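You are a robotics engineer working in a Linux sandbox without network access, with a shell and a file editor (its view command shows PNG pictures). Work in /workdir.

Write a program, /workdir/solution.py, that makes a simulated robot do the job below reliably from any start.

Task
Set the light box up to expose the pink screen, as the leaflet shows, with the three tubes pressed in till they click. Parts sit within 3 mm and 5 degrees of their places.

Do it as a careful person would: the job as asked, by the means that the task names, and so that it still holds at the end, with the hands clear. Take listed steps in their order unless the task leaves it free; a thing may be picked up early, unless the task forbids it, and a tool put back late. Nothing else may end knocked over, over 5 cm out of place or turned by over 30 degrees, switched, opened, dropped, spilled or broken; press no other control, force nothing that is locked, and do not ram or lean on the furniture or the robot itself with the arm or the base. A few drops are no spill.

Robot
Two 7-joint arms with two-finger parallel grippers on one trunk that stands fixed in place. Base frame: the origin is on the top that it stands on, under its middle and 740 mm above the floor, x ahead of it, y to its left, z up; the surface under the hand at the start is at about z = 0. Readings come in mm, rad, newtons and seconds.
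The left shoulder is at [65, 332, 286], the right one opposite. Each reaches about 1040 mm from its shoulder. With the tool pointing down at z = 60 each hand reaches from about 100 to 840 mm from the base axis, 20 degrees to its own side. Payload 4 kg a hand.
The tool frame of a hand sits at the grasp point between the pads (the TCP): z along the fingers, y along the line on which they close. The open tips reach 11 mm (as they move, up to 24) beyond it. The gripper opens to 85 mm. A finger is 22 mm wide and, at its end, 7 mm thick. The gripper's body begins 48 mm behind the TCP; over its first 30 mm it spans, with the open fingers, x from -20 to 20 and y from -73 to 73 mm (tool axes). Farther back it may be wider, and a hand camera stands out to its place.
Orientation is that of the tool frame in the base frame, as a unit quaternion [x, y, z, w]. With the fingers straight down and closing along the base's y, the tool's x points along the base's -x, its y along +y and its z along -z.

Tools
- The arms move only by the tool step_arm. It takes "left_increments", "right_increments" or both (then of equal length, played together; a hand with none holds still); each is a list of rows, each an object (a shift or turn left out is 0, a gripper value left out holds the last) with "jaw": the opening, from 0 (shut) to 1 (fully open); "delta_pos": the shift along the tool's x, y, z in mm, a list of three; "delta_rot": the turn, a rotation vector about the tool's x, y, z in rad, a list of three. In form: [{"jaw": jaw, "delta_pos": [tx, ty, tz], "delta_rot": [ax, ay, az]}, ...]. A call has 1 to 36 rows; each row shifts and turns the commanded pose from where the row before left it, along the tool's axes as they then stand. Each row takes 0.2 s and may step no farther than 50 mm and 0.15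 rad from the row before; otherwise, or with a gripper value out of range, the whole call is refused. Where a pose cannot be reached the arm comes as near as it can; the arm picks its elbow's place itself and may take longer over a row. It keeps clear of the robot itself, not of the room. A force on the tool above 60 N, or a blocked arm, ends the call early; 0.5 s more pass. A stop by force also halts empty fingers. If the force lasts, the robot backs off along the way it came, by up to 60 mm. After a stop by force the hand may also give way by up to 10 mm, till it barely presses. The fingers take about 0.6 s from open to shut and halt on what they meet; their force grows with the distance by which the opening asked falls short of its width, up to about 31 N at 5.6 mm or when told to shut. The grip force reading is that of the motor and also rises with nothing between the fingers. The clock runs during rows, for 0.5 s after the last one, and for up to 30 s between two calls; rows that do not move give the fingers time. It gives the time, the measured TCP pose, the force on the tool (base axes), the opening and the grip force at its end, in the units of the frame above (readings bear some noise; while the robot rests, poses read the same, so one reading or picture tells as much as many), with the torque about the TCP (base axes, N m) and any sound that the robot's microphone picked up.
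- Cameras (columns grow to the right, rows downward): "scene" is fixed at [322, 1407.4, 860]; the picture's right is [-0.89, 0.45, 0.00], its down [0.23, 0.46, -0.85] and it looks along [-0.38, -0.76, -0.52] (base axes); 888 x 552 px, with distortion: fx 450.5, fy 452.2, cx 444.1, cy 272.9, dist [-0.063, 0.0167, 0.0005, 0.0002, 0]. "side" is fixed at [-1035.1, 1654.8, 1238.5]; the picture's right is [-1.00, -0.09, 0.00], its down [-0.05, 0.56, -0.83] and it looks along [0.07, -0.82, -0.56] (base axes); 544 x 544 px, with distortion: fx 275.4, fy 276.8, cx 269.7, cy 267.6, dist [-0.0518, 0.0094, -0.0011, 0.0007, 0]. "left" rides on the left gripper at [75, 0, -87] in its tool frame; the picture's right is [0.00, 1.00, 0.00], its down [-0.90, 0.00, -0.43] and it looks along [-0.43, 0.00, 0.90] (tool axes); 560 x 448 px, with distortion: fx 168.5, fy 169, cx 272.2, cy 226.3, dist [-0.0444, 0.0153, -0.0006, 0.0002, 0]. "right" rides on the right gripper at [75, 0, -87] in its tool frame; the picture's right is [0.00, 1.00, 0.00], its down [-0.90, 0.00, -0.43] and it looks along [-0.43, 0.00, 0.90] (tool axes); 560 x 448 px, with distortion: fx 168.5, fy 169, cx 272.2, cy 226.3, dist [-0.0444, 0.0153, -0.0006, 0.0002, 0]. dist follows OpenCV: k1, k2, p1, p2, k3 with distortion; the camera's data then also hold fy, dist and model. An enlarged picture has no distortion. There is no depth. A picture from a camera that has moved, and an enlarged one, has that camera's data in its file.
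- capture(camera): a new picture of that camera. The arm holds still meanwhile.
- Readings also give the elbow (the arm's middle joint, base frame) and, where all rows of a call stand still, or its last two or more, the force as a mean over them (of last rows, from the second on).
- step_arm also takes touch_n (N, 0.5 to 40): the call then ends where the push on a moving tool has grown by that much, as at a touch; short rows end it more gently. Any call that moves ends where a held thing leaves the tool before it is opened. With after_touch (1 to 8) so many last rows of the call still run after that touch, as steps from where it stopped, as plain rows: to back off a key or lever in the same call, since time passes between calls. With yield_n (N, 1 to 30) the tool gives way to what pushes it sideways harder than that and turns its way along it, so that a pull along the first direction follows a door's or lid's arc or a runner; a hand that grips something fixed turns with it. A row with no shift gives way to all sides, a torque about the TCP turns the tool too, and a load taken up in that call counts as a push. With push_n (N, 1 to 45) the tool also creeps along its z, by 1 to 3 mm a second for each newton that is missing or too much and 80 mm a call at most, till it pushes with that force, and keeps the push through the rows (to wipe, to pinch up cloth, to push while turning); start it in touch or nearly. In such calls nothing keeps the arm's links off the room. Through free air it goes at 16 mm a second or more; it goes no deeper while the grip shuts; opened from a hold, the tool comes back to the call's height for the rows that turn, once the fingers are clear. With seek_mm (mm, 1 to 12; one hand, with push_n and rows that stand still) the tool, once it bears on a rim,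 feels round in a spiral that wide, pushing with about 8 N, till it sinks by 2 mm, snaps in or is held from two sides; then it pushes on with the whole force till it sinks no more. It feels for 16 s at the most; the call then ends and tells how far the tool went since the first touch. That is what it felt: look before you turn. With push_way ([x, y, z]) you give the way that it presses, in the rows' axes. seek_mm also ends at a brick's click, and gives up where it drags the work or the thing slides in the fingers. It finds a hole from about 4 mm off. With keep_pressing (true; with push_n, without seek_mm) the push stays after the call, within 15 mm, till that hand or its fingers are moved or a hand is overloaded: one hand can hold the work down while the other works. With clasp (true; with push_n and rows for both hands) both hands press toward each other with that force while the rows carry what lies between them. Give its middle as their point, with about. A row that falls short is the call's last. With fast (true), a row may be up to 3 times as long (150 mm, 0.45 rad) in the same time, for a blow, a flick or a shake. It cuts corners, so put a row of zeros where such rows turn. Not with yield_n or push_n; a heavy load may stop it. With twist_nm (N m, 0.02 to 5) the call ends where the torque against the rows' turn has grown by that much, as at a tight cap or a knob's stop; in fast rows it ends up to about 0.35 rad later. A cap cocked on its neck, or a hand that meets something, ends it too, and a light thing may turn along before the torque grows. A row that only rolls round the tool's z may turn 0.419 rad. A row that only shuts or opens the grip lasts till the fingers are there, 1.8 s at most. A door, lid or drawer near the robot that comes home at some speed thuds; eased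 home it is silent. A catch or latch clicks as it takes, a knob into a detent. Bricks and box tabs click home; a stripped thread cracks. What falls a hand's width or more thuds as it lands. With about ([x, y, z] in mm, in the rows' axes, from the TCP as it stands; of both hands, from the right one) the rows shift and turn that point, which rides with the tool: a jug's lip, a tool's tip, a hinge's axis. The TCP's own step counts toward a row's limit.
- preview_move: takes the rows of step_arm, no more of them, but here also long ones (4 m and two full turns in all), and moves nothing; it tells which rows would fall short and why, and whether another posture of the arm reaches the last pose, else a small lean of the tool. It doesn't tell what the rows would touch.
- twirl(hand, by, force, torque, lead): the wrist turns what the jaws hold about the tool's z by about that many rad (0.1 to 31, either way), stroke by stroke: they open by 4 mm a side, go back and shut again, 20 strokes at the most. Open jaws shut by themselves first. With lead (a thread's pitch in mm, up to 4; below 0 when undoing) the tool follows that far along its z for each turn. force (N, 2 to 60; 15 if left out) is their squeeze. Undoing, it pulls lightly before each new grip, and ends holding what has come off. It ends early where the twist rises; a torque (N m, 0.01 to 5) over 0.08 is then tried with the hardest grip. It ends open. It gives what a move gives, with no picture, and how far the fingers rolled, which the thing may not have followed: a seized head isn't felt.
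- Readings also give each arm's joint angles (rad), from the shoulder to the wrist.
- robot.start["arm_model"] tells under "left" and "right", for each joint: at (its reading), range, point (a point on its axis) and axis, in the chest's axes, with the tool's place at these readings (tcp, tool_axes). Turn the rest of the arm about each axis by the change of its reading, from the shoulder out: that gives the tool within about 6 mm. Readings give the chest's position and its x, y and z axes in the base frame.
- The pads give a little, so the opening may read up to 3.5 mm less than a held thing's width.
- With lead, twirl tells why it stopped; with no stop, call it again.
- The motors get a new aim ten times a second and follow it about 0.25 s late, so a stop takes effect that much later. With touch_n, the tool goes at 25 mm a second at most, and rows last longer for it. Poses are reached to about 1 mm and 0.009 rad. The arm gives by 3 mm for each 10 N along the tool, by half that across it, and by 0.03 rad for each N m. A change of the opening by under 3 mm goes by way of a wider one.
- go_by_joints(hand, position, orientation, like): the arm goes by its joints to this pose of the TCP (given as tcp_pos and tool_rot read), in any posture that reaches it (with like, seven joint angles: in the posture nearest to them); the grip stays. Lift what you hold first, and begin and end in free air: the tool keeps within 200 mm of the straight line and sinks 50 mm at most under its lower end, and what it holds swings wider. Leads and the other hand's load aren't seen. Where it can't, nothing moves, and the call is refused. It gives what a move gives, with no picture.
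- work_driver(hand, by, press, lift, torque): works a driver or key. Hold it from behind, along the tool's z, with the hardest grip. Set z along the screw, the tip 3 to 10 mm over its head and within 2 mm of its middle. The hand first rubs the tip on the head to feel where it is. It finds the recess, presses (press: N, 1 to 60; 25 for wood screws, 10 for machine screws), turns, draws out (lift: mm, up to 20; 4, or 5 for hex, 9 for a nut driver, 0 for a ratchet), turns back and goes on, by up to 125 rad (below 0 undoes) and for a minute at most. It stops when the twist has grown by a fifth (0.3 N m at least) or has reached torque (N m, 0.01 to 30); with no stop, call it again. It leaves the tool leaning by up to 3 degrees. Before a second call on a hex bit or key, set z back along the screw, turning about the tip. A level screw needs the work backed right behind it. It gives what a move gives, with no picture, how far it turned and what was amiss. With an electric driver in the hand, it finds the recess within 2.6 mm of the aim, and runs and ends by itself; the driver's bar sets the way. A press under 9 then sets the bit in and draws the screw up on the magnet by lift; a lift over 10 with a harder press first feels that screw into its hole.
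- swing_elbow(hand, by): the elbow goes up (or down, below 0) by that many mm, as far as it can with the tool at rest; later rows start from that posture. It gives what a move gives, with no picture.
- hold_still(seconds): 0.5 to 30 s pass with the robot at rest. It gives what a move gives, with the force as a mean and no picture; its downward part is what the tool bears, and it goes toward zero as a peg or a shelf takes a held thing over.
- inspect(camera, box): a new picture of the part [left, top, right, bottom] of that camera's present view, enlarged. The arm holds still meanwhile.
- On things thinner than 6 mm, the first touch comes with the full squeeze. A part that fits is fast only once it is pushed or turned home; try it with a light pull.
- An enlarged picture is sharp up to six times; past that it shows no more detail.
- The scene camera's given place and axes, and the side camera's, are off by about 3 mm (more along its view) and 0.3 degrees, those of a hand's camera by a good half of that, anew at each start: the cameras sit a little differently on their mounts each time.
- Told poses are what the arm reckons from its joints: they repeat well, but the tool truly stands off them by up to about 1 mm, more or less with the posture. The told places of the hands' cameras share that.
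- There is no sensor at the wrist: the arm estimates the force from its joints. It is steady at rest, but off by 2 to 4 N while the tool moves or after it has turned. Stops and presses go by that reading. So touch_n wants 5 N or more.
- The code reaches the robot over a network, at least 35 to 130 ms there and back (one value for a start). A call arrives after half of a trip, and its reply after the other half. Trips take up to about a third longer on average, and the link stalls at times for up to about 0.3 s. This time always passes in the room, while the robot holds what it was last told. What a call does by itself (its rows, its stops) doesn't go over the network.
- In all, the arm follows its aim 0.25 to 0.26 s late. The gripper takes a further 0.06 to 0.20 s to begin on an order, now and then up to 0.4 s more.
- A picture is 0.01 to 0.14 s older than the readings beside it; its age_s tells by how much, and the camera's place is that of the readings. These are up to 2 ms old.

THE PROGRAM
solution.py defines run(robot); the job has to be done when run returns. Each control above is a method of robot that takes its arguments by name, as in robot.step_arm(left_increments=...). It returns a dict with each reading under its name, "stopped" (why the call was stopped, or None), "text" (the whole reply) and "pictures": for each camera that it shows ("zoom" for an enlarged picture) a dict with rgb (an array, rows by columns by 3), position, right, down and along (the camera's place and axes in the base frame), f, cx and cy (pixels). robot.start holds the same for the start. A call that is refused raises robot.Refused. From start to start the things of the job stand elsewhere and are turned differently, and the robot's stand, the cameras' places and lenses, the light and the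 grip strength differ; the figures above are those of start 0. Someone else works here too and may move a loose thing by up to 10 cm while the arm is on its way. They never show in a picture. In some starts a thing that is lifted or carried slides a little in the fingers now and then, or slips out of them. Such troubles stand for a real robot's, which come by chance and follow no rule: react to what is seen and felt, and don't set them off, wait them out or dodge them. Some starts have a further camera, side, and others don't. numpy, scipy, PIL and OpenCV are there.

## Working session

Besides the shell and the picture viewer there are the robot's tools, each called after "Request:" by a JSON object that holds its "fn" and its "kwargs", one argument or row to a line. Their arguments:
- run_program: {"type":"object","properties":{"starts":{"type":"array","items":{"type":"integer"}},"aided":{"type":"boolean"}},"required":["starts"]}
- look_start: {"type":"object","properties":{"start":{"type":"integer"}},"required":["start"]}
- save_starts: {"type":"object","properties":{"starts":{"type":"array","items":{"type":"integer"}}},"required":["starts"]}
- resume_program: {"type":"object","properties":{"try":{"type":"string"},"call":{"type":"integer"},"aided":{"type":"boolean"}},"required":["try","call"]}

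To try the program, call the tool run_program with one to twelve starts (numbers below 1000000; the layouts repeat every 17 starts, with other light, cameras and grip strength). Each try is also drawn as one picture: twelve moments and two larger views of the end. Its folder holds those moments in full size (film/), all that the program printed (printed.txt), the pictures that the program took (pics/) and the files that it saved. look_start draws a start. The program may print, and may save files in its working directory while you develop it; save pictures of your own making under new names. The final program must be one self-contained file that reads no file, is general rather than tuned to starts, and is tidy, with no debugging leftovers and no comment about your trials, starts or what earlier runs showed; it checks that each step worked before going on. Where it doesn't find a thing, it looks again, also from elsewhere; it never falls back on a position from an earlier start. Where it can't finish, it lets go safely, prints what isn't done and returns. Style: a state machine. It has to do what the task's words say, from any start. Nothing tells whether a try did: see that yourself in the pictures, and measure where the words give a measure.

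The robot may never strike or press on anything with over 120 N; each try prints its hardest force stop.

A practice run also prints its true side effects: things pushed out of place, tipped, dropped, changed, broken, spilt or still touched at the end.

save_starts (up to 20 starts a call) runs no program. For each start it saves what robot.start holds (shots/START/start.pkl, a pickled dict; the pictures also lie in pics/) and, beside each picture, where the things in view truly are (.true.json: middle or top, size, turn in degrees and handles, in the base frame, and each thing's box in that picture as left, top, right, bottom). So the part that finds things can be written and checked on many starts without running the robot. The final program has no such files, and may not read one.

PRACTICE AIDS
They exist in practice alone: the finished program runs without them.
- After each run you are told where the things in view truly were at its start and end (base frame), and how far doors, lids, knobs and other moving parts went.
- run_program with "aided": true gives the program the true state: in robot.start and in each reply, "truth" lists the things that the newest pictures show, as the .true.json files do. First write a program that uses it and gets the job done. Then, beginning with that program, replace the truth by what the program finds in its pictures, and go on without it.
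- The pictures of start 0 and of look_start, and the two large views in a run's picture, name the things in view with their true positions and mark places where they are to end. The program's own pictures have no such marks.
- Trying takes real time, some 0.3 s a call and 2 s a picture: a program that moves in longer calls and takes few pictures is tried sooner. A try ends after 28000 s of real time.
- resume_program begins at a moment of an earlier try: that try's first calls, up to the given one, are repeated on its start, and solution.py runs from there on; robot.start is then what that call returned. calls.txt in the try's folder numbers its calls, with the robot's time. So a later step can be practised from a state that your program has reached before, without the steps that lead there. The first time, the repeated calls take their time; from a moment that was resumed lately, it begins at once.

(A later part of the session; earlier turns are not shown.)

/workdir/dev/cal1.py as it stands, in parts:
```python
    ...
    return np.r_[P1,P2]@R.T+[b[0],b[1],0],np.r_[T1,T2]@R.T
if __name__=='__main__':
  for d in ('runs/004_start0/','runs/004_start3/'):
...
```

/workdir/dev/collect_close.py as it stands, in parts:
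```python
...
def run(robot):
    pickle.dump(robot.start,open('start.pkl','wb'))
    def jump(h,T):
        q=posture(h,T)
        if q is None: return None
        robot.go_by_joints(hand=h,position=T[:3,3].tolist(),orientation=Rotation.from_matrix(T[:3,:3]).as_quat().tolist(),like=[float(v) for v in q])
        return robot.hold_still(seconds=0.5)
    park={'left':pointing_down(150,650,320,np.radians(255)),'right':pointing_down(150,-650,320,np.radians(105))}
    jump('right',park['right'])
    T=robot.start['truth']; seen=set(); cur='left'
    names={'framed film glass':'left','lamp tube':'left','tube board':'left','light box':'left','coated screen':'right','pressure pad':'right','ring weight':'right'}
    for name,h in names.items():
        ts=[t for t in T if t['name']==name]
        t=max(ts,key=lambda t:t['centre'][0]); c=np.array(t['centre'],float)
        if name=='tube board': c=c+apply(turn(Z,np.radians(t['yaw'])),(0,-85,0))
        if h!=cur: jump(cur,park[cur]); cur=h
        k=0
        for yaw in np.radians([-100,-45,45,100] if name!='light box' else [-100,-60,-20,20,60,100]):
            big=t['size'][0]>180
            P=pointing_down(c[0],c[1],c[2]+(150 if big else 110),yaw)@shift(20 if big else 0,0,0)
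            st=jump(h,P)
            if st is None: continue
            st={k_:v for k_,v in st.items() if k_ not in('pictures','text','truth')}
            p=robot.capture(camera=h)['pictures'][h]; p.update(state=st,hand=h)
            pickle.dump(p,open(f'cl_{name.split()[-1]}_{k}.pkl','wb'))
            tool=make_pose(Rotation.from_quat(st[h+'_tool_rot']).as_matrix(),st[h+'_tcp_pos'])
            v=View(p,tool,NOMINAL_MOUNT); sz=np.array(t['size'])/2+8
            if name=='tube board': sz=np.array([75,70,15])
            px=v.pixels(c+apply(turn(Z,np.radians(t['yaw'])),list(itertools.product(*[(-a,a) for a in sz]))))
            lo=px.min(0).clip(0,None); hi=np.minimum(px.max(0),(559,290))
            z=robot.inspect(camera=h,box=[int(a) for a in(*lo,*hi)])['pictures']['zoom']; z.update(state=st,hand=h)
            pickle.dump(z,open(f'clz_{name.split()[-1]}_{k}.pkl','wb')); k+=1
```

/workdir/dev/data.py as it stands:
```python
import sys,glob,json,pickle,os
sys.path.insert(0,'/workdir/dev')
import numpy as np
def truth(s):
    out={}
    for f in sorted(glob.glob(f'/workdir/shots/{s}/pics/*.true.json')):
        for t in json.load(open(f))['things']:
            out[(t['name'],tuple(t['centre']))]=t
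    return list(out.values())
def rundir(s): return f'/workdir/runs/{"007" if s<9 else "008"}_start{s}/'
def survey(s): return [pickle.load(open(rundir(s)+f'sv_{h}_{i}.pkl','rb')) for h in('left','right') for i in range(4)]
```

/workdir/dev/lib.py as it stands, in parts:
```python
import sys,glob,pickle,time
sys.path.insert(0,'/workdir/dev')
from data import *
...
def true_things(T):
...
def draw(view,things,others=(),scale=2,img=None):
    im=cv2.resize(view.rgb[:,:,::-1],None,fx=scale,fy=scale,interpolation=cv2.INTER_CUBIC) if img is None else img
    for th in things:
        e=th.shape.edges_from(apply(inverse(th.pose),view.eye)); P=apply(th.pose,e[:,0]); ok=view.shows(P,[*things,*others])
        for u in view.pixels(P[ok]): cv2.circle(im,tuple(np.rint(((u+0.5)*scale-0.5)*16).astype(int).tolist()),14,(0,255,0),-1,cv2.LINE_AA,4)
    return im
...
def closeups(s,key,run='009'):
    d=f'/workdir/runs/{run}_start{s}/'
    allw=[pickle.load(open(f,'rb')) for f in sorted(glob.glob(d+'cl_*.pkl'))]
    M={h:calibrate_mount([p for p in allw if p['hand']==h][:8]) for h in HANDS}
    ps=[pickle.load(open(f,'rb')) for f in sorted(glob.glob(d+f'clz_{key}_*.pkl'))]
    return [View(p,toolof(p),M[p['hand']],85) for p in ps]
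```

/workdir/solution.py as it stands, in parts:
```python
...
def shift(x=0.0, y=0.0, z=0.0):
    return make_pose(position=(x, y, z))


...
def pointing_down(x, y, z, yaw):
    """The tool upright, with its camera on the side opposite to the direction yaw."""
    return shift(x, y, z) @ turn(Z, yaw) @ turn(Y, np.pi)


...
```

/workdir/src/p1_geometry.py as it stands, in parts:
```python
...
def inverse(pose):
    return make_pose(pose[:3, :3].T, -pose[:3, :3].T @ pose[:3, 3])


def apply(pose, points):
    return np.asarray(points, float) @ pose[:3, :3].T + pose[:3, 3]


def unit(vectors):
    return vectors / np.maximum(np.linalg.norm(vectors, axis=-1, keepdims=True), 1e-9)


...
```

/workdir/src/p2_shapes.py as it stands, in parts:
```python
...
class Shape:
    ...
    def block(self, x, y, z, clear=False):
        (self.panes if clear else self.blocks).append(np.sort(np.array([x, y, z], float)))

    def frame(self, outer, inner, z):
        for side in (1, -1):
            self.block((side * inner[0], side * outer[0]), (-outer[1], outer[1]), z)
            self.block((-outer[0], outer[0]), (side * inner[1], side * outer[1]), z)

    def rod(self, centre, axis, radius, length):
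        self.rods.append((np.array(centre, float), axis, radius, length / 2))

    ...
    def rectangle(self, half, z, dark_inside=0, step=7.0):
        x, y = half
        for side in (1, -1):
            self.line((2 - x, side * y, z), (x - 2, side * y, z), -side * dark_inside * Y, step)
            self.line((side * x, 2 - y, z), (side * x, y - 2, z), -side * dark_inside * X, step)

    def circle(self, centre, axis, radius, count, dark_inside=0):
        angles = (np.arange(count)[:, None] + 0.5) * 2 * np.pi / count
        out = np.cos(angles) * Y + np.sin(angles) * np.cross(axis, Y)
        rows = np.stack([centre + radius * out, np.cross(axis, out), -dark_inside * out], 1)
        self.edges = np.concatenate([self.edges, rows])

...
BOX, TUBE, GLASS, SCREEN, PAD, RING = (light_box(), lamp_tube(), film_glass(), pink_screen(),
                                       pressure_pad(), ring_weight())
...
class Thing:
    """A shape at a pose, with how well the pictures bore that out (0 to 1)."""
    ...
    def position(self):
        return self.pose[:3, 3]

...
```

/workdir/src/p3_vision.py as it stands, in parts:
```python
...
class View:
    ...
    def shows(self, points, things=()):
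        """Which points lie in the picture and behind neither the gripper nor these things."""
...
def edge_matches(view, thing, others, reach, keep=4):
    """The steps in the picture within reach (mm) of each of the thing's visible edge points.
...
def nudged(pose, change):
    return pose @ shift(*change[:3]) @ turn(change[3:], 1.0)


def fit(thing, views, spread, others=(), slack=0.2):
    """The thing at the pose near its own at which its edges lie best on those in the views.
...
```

View /tmp/a.png

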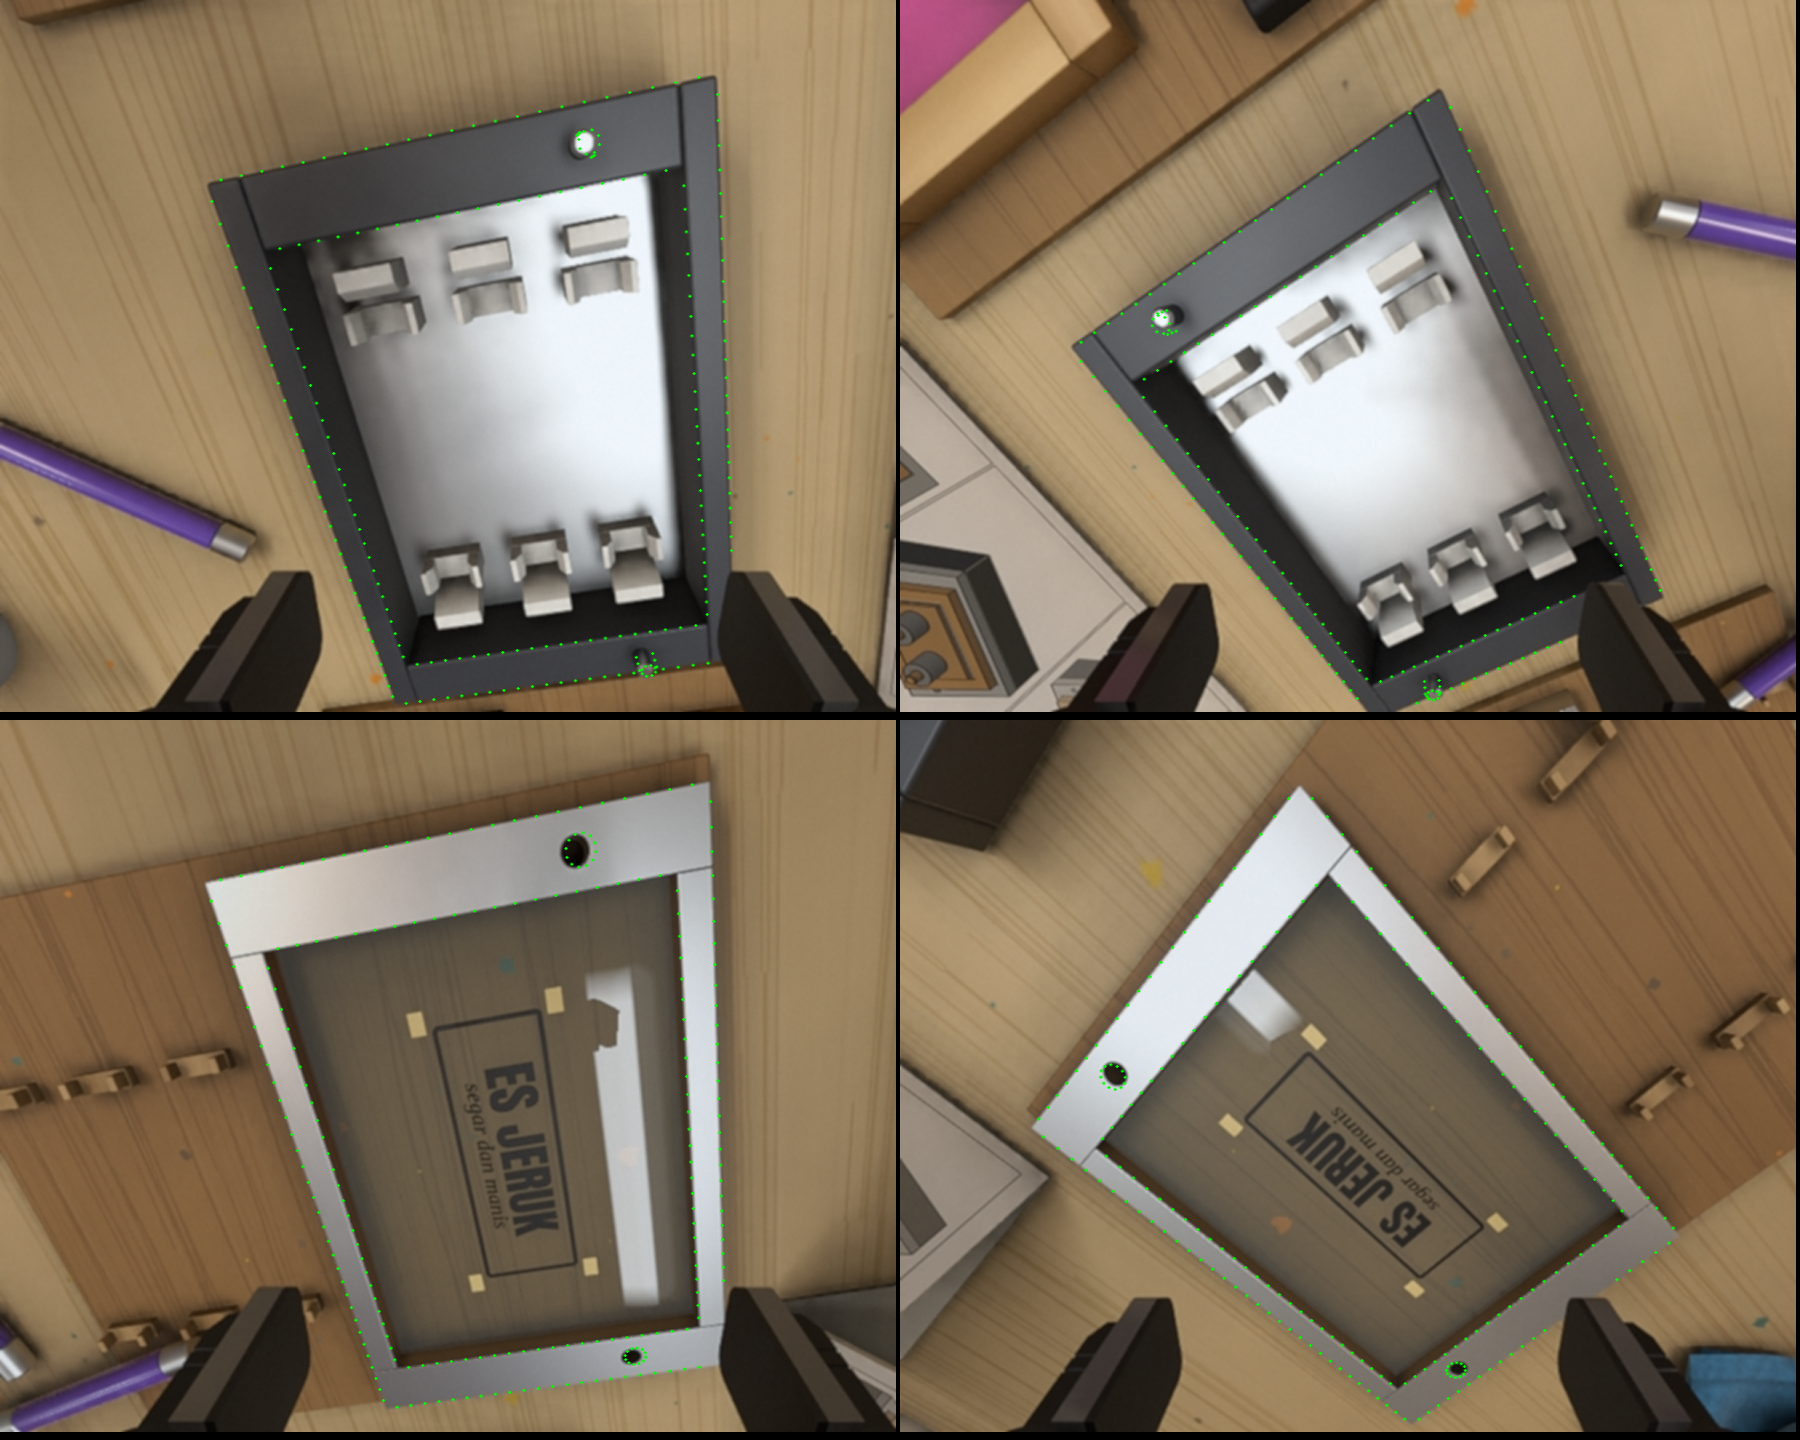

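```bash
cd /workdir && cat > dev/bundle.py <<'E'
import sys; sys.path.insert(0,'/workdir/dev')
from lib import *
np.set_printoptions(suppress=True,linewidth=150)
class S2(Shape):
    def line(s,a,b,darker=(0,0,0),step=7.):
        a,b=np.array(a,float),np.array(b,float); n=20 if step>3 else 5
        s.edges=np.concatenate([s.edges,[(a+k*(b-a),unit(b-a),darker) for k in (np.arange(n)+.5)/n]])
    def edges_from(self, eye):
        rows=[self.edges]
        for centre, axis, radius, half in self.rods:
            toward=(eye-centre)*(1-axis); share=radius/max(np.linalg.norm(toward),radius); toward=unit(toward)
            for side in (1,-1):
                out=share*toward+side*np.sqrt(1-share**2)*np.cross(axis,toward)
                rows.append([(centre+radius*out+along*axis,axis,np.zeros(3)) for along in np.linspace(2-half,half-2,16)])
        return np.concatenate(rows)
def box(p):
    s=S2('b'); s.frame((p['ox'],p['oy']),(p['ix'],p['iy']),(0,p['rim'])); s.rectangle((p['ox'],p['oy']),p['rim']); s.rectangle((p['ix'],p['iy']),p['rim']); s.rectangle((p['bx'],p['by']),.3,1)
    for d in(1,-1):
        s.rod((d*p['px'],p['py'],58),Z,p['pr'],12); s.circle((d*p['px'],p['py'],p['pz']),Z,p['pt'],16)
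        for r in(-1,0,1):
            y=r*p['row']
            for q in(1,-1): s.line((d*(p['s0']+1),y+q*p['sw'],p['sz']),(d*(p['s1']-1),y+q*p['sw'],p['sz']),step=2)
            s.line((d*p['s1'],y-8,p['sz']),(d*p['s1'],y+8,p['sz']),step=2)
    return s
def glass(p):
    s=S2('g'); s.frame((p['ox'],p['oy']),(p['ix'],p['iy']),(0,16)); s.rectangle((p['ox'],p['oy']),16); s.rectangle((p['ix'],p['iy']),16); s.rectangle((p['ox']+.3,p['oy']+.3),p['bz']);s.rectangle((p['ix']-.3,p['iy']-.3),p['pane'])
    for d in(1,-1): s.circle((d*p['px'],p['py'],16),Z,p['pr'],20,1)
    return s
def screen(p):
    s=S2('g'); s.frame((p['ox'],p['oy']),(p['ix'],p['iy']),(0,24)); s.rectangle((p['ox'],p['oy']),24); s.rectangle((p['ix'],p['iy']),24); s.rectangle((p['ox']+.3,p['oy']+.3),p['bz']);s.rectangle((p['ix']-.3,p['iy']-.3),p['mesh'])
    return s
def pad(p):
    s=S2('g'); s.block((-p['ox'],p['ox']),(-p['oy'],p['oy']),(p['bz'],p['fz'])); s.block((-p['ix'],p['ix']),(-p['iy'],p['iy']),(10,p['top']))
    s.rectangle((p['ix'],p['iy']),p['top'],-1); s.rectangle((p['ox'],p['oy']),p['bz'],1); s.rectangle((p['ox'],p['oy']),p['fz'],1)
    for d in(1,-1): s.rod((d*p['px'],0,46),Z,p['pr'],40); s.circle((d*p['px'],0,68),Z,p['pt'],20); s.circle((d*p['px'],0,p['top']),Z,p['pr']+.2,20,1)
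    return s
def ring(p):
    s=S2('r'); s.rod((0,0,14),Z,p['r'],28); s.circle((0,0,28),Z,p['rt'],32); s.circle((0,0,28),Z,p['h'],24,1); s.circle((0,0,p['bz']),Z,p['r']+.1,32); return s
def tube(p):
    s=S2('t'); s.rod((0,0,0),X,p['r'],2*p['c'])
    for d in(1,-1):
        s.rod((d*(p['c']+p['e'])/2,0,0),X,p['rc'],p['e']-p['c']); s.circle((d*p['c'],0,0),X,max(p['rc'],p['r']),24); s.circle((d*p['e'],0,0),X,p['rc'],24)
    return s
M={'box':(BOX,box,dict(ox=120,oy=85,ix=96,iy=73,rim=52,bx=120,by=85,px=108,py=41,pr=4,pz=65,pt=3,row=45,s0=78,s1=85,sw=11,sz=41),['oy']),
'glass':(GLASS,glass,dict(ox=120,oy=85,ix=96,iy=73,bz=0,pane=5,px=108,py=41,pr=5),['ox']),
'screen':(SCREEN,screen,dict(ox=94.5,oy=71.5,ix=74.5,iy=51.5,bz=0,mesh=1),['ox']),
'pad':(PAD,pad,dict(ox=73,oy=50,ix=71.5,iy=48.5,top=24,fz=14,bz=0,px=39,pr=7.75,pt=6.5),[]),
'weight':(RING,ring,dict(r=21,rt=21,h=9,bz=0),[]),'tube':(TUBE,tube,dict(r=8,rc=8,c=56,e=72),[])}
def bundle(key,p=None,show=None):
    sh,mk,p0,fixed=M[key]; p=dict(p0 if p is None else p); names=[k for k in p if k not in fixed]; data=[]
    for s in(0,3):
        V=closeups(s,key); th=max([t for t in true_things(truth(s)) if t.shape is sh],key=lambda t:t.position[0])
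        f=fit(Thing(mk(p),th.pose),V,(2,2,2,1 if sh is not TUBE else 0,6 if sh is TUBE else 1,1),slack=0.4)
        data.append([V,f.pose,[np.zeros(6) for v in V],th])
    for it,w in enumerate((1.5,1.2,1,.8,.6,.5,.4,.3,.3,.3)):
        n=len(names); N=n+sum(6+6*len(d[0]) for d in data); H=np.zeros((N,N)); g=np.zeros(N); H[:n,:n]=np.eye(n)*.3; o=n; sh0=mk(p)
        for V,P,D,th in data:
            o0=o; H[o:o+6,o:o+6]+=np.diag([.01]*3+[10]*3); o+=6
            for v,d in zip(V,D):
                pose=nudged(P,d); t=Thing(sh0,pose); eye=apply(inverse(pose),v.eye); e=sh0.edges_from(eye); ac=np.cross(e[:,1],unit(e[:,0]-eye))
                us=(np.linalg.norm(ac,axis=1)>.3)&v.shows(apply(pose,e[:,0]),[t]); mo,of,st,px=edge_matches(v,t,(),4)
                Jp=np.stack([((mk({**p,k:p[k]+.01}).edges_from(eye)[us,0]-e[us,0])*mo[:,:3]).sum(1)/.01 for k in names],1)
                lk=st*np.exp(-.5*(of/np.hypot(w,.4*px)[:,None])**2); W=lk/(lk.sum(1,keepdims=True)+.1)/.3**2*.2
                J=np.zeros((len(mo),N)); J[:,:n]=Jp; J[:,o0:o0+6]=mo; J[:,o:o+6]=mo
                H+=(J.T*W.sum(1))@J; g+=J.T@(W*of).sum(1)
                pr=1/np.array([.4,.4,.3,.002,.002,.002])**2; H[o:o+6,o:o+6]+=np.diag(pr); g[o:o+6]-=pr*d; o+=6
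        x=np.linalg.solve(H,g); sd=np.sqrt(np.diag(np.linalg.inv(H))); o=n
        for k,a in zip(names,x): p[k]+=a
        for d in data:
            d[1]=nudged(d[1],x[o:o+6]); o+=6
            for i in range(len(d[0])): d[2][i]=d[2][i]+x[o:o+6]; o+=6
    print(key,{k:f'{p[k]:.2f}~{s:.2f}' for k,s in zip(names,sd)},[ (d[1][:3,3]-d[3].position).round(1) for d in data])
    return [draw(data[1][0][i],[Thing(mk(p),nudged(data[1][1],data[1][2][i]))],scale=1.5) for i in(0,-2)]
if __name__=='__main__':
    ims=[]
    for key in sys.argv[1].split(','):
        for im in bundle(key): c=np.zeros((640,840,3),np.uint8); c[:im.shape[0],:im.shape[1]]=im[:640,:840]; ims.append(c)
    ims=ims[-6:]
    cv2.imwrite('/tmp/a.png',np.vstack([np.hstack(ims[i:i+2]) for i in range(0,len(ims),2)]))
E
python dev/bundle.py box,glass,screen,pad,weight,tube
```

```text
box {'ox': '119.99~0.07', 'ix': '96.79~0.06', 'iy': '73.80~0.05', 'rim': '51.30~1.04', 'bx': '120.00~1.83', 'by': '84.52~1.83', 'px': '107.86~0.08', 'py': '39.87~0.07', 'pr': '3.91~0.03', 'pz': '63.92~1.05', 'pt': '3.71~0.05', 'row': '43.99~0.04', 's0': '78.00~1.83', 's1': '84.17~0.07', 'sw': '11.23~0.03', 'sz': '42.61~1.05'} [array([ 0.2,  0.1, -0.4]), array([-0.6,  0.5, -0.8])]
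glass {'oy': '84.68~0.06', 'ix': '95.85~0.05', 'iy': '73.07~0.05', 'bz': '0.00~1.83', 'pane': '5.69~0.10', 'px': '107.91~0.08', 'py': '40.11~0.07', 'pr': '4.43~0.04'} [array([ 0.7,  0.2, -0. ]), array([-0.5, -0.2, -0.4])]
screen {'oy': '71.49~0.05', 'ix': '74.84~0.05', 'iy': '51.88~0.04', 'bz': '4.20~1.74', 'mesh': '2.15~0.11'} [array([-0.1,  0. , -1.1]), array([-0.2,  0.6, -0.8])]
pad {'ox': '72.80~0.17', 'oy': '49.78~0.13', 'ix': '69.92~0.17', 'iy': '46.97~0.12', 'top': '29.20~0.23', 'fz': '22.52~0.34', 'bz': '0.99~1.82', 'px': '38.03~0.11', 'pr': '7.69~0.04', 'pt': '7.93~0.05'} [array([ 0.1, -0.4, -1.6]), array([-0. , -0.3, -1.5])]
weight {'r': '20.78~0.07', 'rt': '20.99~0.07', 'h': '8.59~0.06', 'bz': '-0.17~0.50'} [array([-0.7,  0.3,  0.4]), array([-0.3, -0.1,  0.8])]Traceback (most recent call last):
  File "/workdir/dev/bundle.py", line 77, in <module>
    for im in bundle(key): c=np.zeros((640,840,3),np.uint8); c[:im.shape[0],:im.shape[1]]=im[:640,:840]; ims.append(c)
              ~~~~~~^^^^^
  File "/workdir/dev/bundle.py", line 53, in bundle
    f=fit(Thing(mk(p),th.pose),V,(2,2,2,1 if sh is not TUBE else 0,6 if sh is TUBE else 1,1),slack=0.4)
  File "/workdir/src/p3_vision.py", line 138, in fit
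    motion, offsets, strength, pixel = (np.concatenate(parts) for parts in zip(*found))
    ^^^^^^^^^^^^^^^^^^^^^^^^^^^^^^^^
ValueError: not enough values to unpack (expected 4, got 0)
```

View /tmp/a.png

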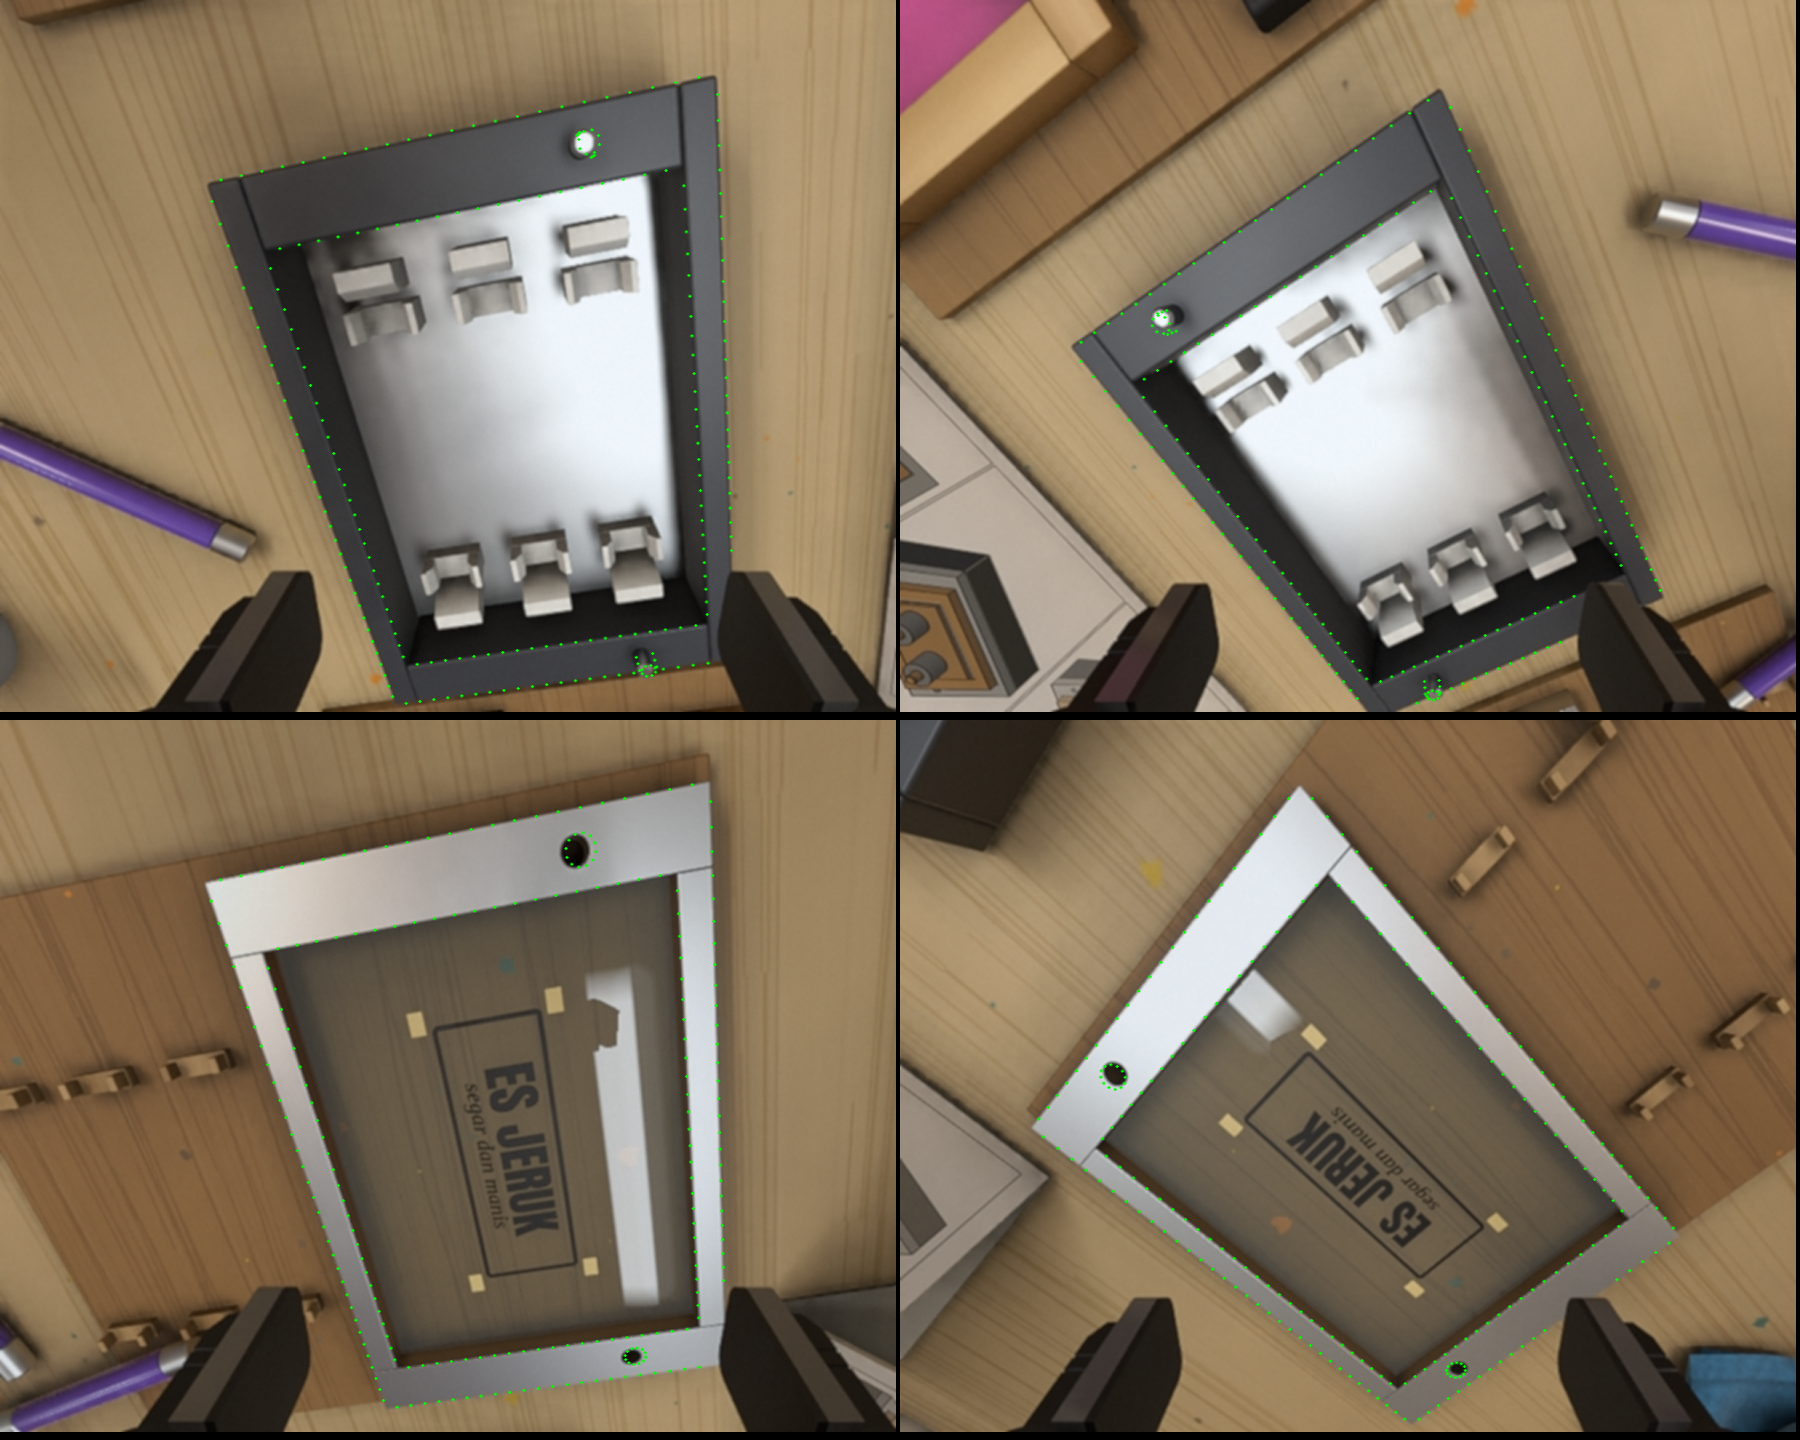

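```bash
cd /workdir && ls runs/009_start*/clz_tube* runs/009_start*/clz_board*; python - <<'E'
s=open('dev/bundle.py').read()
s=s.replace("        f=fit(Thing(mk(p)","        if not V: continue\n        f=fit(Thing(mk(p)")
s=s.replace("data[1][0][i],[Thing(mk(p),nudged(data[1][1],data[1][2][i]))],scale=1.5) for i in(0,-2)]","data[-1][0][i],[Thing(mk(p),nudged(data[-1][1],data[-1][2][i]))],scale=1.2) for i in(0,-1)]")
s=s.replace("640,840,3","560,680,3").replace("im[:640,:840]","im[:560,:680]").replace("ix=71.5,iy=48.5,top=24,fz=14,bz=0,px=39,pr=7.75,pt=6.5","ix=70,iy=47,top=28,fz=21,bz=0,px=38,pr=7.75,pt=6.5")
open('dev/bundle.py','w').write(s)
E
python dev/bundle.py pad,weight,tube
```

```text
runs/009_start0/clz_board_0.pkl
runs/009_start3/clz_board_0.pkl
runs/009_start3/clz_board_1.pkl
runs/009_start3/clz_board_2.pkl
runs/009_start3/clz_board_3.pkl
pad {'ox': '72.81~0.17', 'oy': '49.20~0.13', 'ix': '69.91~0.17', 'iy': '46.98~0.12', 'top': '29.12~0.23', 'fz': '26.17~0.28', 'bz': '-2.13~1.81', 'px': '37.99~0.11', 'pr': '7.69~0.04', 'pt': '7.91~0.05'} [array([ 0.1, -0.5, -1.5]), array([-0.1, -0.3, -1.5])]
weight {'r': '20.78~0.07', 'rt': '20.99~0.07', 'h': '8.59~0.06', 'bz': '-0.17~0.50'} [array([-0.7,  0.3,  0.4]), array([-0.3, -0.1,  0.8])]
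tube {'r': '8.00~1.83', 'rc': '8.00~1.83', 'c': '56.00~1.83', 'e': '72.00~1.83'} []ls: cannot access 'runs/009_start*/clz_tube*': No such file or directory
Traceback (most recent call last):
  File "/workdir/dev/bundle.py", line 78, in <module>
    for im in bundle(key): c=np.zeros((560,680,3),np.uint8); c[:im.shape[0],:im.shape[1]]=im[:560,:680]; ims.append(c)
              ~~~~~~^^^^^
  File "/workdir/dev/bundle.py", line 74, in bundle
    return [draw(data[-1][0][i],[Thing(mk(p),nudged(data[-1][1],data[-1][2][i]))],scale=1.2) for i in(0,-1)]
                 ~~~~^^^^
IndexError: list index out of range
```

View /tmp/a.png

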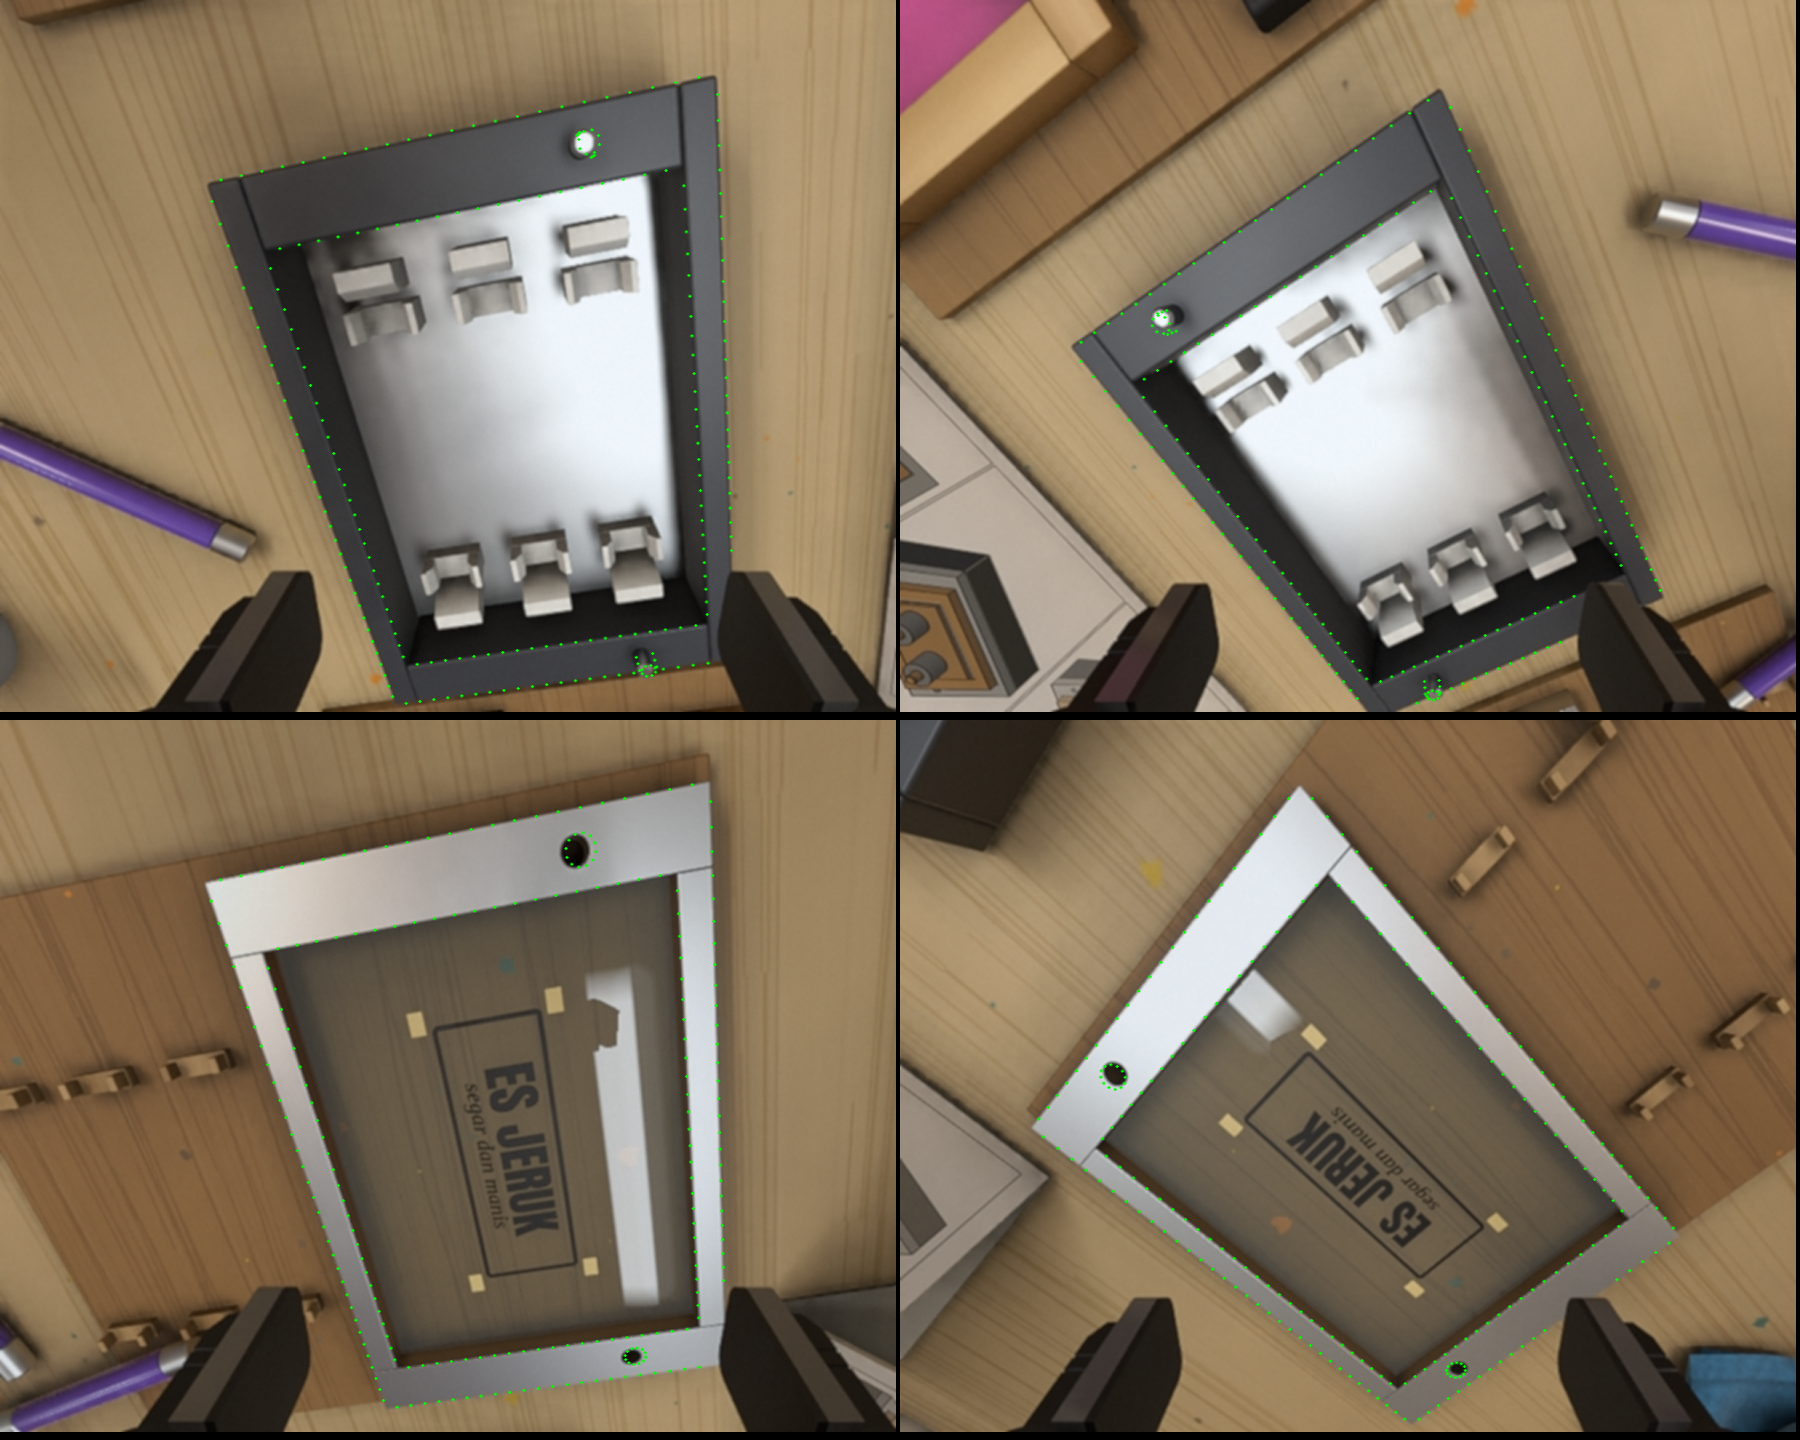

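```bash
cd /workdir && python - <<'E'
s=open('dev/collect_close.py').read()
s=s.replace("jump('right',park['right'])","jump('left',park['left'])").replace("cur='left'","cur='right'")
s=s.replace("names={'framed film glass':'left','lamp tube':'left','tube board':'left','light box':'left','coated screen':'right','pressure pad':'right','ring weight':'right'}","names={'lamp tube':'right','tube board':'right','coated screen':'right','pressure pad':'right'}")
s=s.replace("t=max(ts,key=lambda t:t['centre'][0])","t=min(ts,key=lambda t:t['centre'][1])")
s=s.replace("P=pointing_down(c[0],c[1],c[2]+(150 if big else 110),yaw)@shift(20 if big else 0,0,0)","P=pointing_down(c[0],c[1],c[2]+70,yaw)@shift(0 if name in('lamp tube','tube board') else 30,0 if name in('lamp tube','tube board') else 170*np.sign(yaw)*(1 if abs(yaw)>1 else -1),-20)")
s=s.replace("[-100,-45,45,100] if","[-100,-45,10,45,100] if").replace("(559,290)","(559,330)")
open('dev/collect_close.py','w').write(s)
E
cat src/p1*.py src/p2*.py src/p3*.py dev/collect_close.py > solution.py
```

```text
(no output)
```

Request:
{"fn": "run_program", "kwargs": {
  "starts": [3],
  "aided": true
}}

```text
start 3: the program ran to its end; ended at 111 s after 46 calls; force stops 0; side effects: none; picture: runs/010_start3/film.png
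truly, at the start (base frame, mm): framed film glass middle [431.0, 380.0, 17.0], turned -90.0 degrees; coated screen middle [436.0, -226.0, 21.0], turned -90.0 degrees; pressure pad middle [271.0, -181.0, 43.0], turned -90.0 degrees; ring weight middle [154.0, -105.0, 14.0], turned -64.0 degrees; ring weight middle [74.0, -119.0, 14.0], turned -26.0 degrees; lamp tube middle [197.0, 290.0, 15.0], turned -163.0 degrees; lamp tube middle [155.0, 69.0, 8.0], turned 140.0 degrees; lamp tube middle [147.0, 375.0, 8.0], turned -81.0 degrees; tube board middle [366.0, 380.0, 12.0], turned -90.0 degrees; light box leaflet middle [641.0, 64.0, 133.0], turned -90.0 degrees; light box middle [361.0, 65.0, 33.0], turned -90.0 degrees; pad board middle [361.0, -225.0, 5.0], turned -90.0 degrees; yellow towel middle [618.0, -311.0, 26.0], its own corners [[628.0, -323.0, 3.0], [631.0, -422.0, 28.0], [616.0, -395.0, 52.0], [680.0, -198.0, 10.0]], 21% lying open
truly, at the end (base frame, mm): framed film glass middle [431.0, 380.0, 17.0], turned -90.0 degrees; coated screen middle [436.0, -226.0, 21.0], turned -90.0 degrees; pressure pad middle [271.0, -181.0, 43.0], turned -90.0 degrees; ring weight middle [154.0, -105.0, 14.0], turned -64.0 degrees; ring weight middle [74.0, -119.0, 14.0], turned -26.0 degrees; lamp tube middle [197.0, 290.0, 15.0], turned -163.0 degrees; lamp tube middle [155.0, 69.0, 8.0], turned 140.0 degrees; lamp tube middle [147.0, 375.0, 8.0], turned -81.0 degrees; pad board middle [361.0, -225.0, 5.0], turned -90.0 degrees; yellow towel middle [618.0, -311.0, 26.0], its own corners [[628.0, -323.0, 3.0], [631.0, -422.0, 28.0], [616.0, -395.0, 52.0], [680.0, -198.0, 10.0]], 21% lying open; folded green shorts middle [367.0, -620.0, 24.0], turned -89.0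 degrees; folded green shorts middle [359.0, -623.0, 8.0], turned -91.0 degrees; folded blue t-shirt middle [130.0, 795.0, 31.0], turned -89.0 degrees; folded blue t-shirt middle [140.0, 799.0, 10.0], turned -91.0 degrees; blue t-shirt middle [380.0, 682.0, 36.0], its own corners (two of the hem, then the upper outer ends) [[301.0, 682.0, 2.0], [373.0, 693.0, 2.0], [428.0, 590.0, 1.0], [326.0, 765.0, 1.0]], the middle of its top edge [463.0, 669.0, 5.0], 19% lying open; green shorts middle [622.0, -591.0, 33.0], its own corners (two of the hem, then the upper outer ends) [[570.0, -578.0, 1.0], [581.0, -698.0, 1.0], [690.0, -720.0, 4.0], [712.0, -573.0, 4.0]], the middle of its top edge [641.0, -670.0, 2.0], 17% lying open
```

```bash
cd /workdir && ls runs/010_start3/clz* | xargs -n1 basename | tr '\n' ' '; python - <<'E'
s=open('dev/lib.py').read()
s=s.replace("""    ps=[pickle.load(open(f,'rb')) for f in sorted(glob.glob(d+f'clz_{key}_*.pkl'))]""","""    ps=[pickle.load(open(f,'rb')) for f in sorted(glob.glob(d+f'clz_{key}_*.pkl'))+sorted(glob.glob(f'/workdir/runs/010_start{s}/clz_{key}_*.pkl'))]""")
open('dev/lib.py','w').write(s)
s=open('dev/bundle.py').read()
s=s.replace("th=max([t for t in true_things(truth(s)) if t.shape is sh],key=lambda t:t.position[0])","th=max([t for t in true_things(truth(s)) if t.shape is sh],key=lambda t:t.position[0] if sh is not TUBE else -t.position[1])").replace("for i in(0,-1)]","for i in(-2,-1)]")
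open('dev/bundle.py','w').write(s)
E
rm /tmp/a.png; python dev/bundle.py screen,pad,tube
```

```text
clz_pad_0.pkl clz_pad_1.pkl clz_screen_0.pkl clz_screen_1.pkl clz_screen_2.pkl clz_screen_3.pkl clz_tube_0.pkl clz_tube_1.pkl clz_tube_2.pkl clz_tube_3.pkl clz_tube_4.pkl screen {'oy': '71.44~0.05', 'ix': '74.79~0.04', 'iy': '51.82~0.04', 'bz': '2.33~0.23', 'mesh': '1.97~0.08'} [array([-0.1,  0. , -1. ]), array([-0.2,  0.6, -0.5])]
pad {'ox': '72.78~0.11', 'oy': '49.35~0.08', 'ix': '69.97~0.11', 'iy': '46.99~0.07', 'top': '29.11~0.14', 'fz': '26.69~0.17', 'bz': '3.42~0.29', 'px': '38.03~0.07', 'pr': '7.69~0.03', 'pt': '7.95~0.05'} [array([ 0.1, -0.5, -1.7]), array([ 0.1, -0.1, -1.3])]
tube {'r': '7.49~0.06', 'rc': '7.95~0.04', 'c': '53.70~0.16', 'e': '71.29~0.21'} [array([0.2, 0.4, 0.1])]
```

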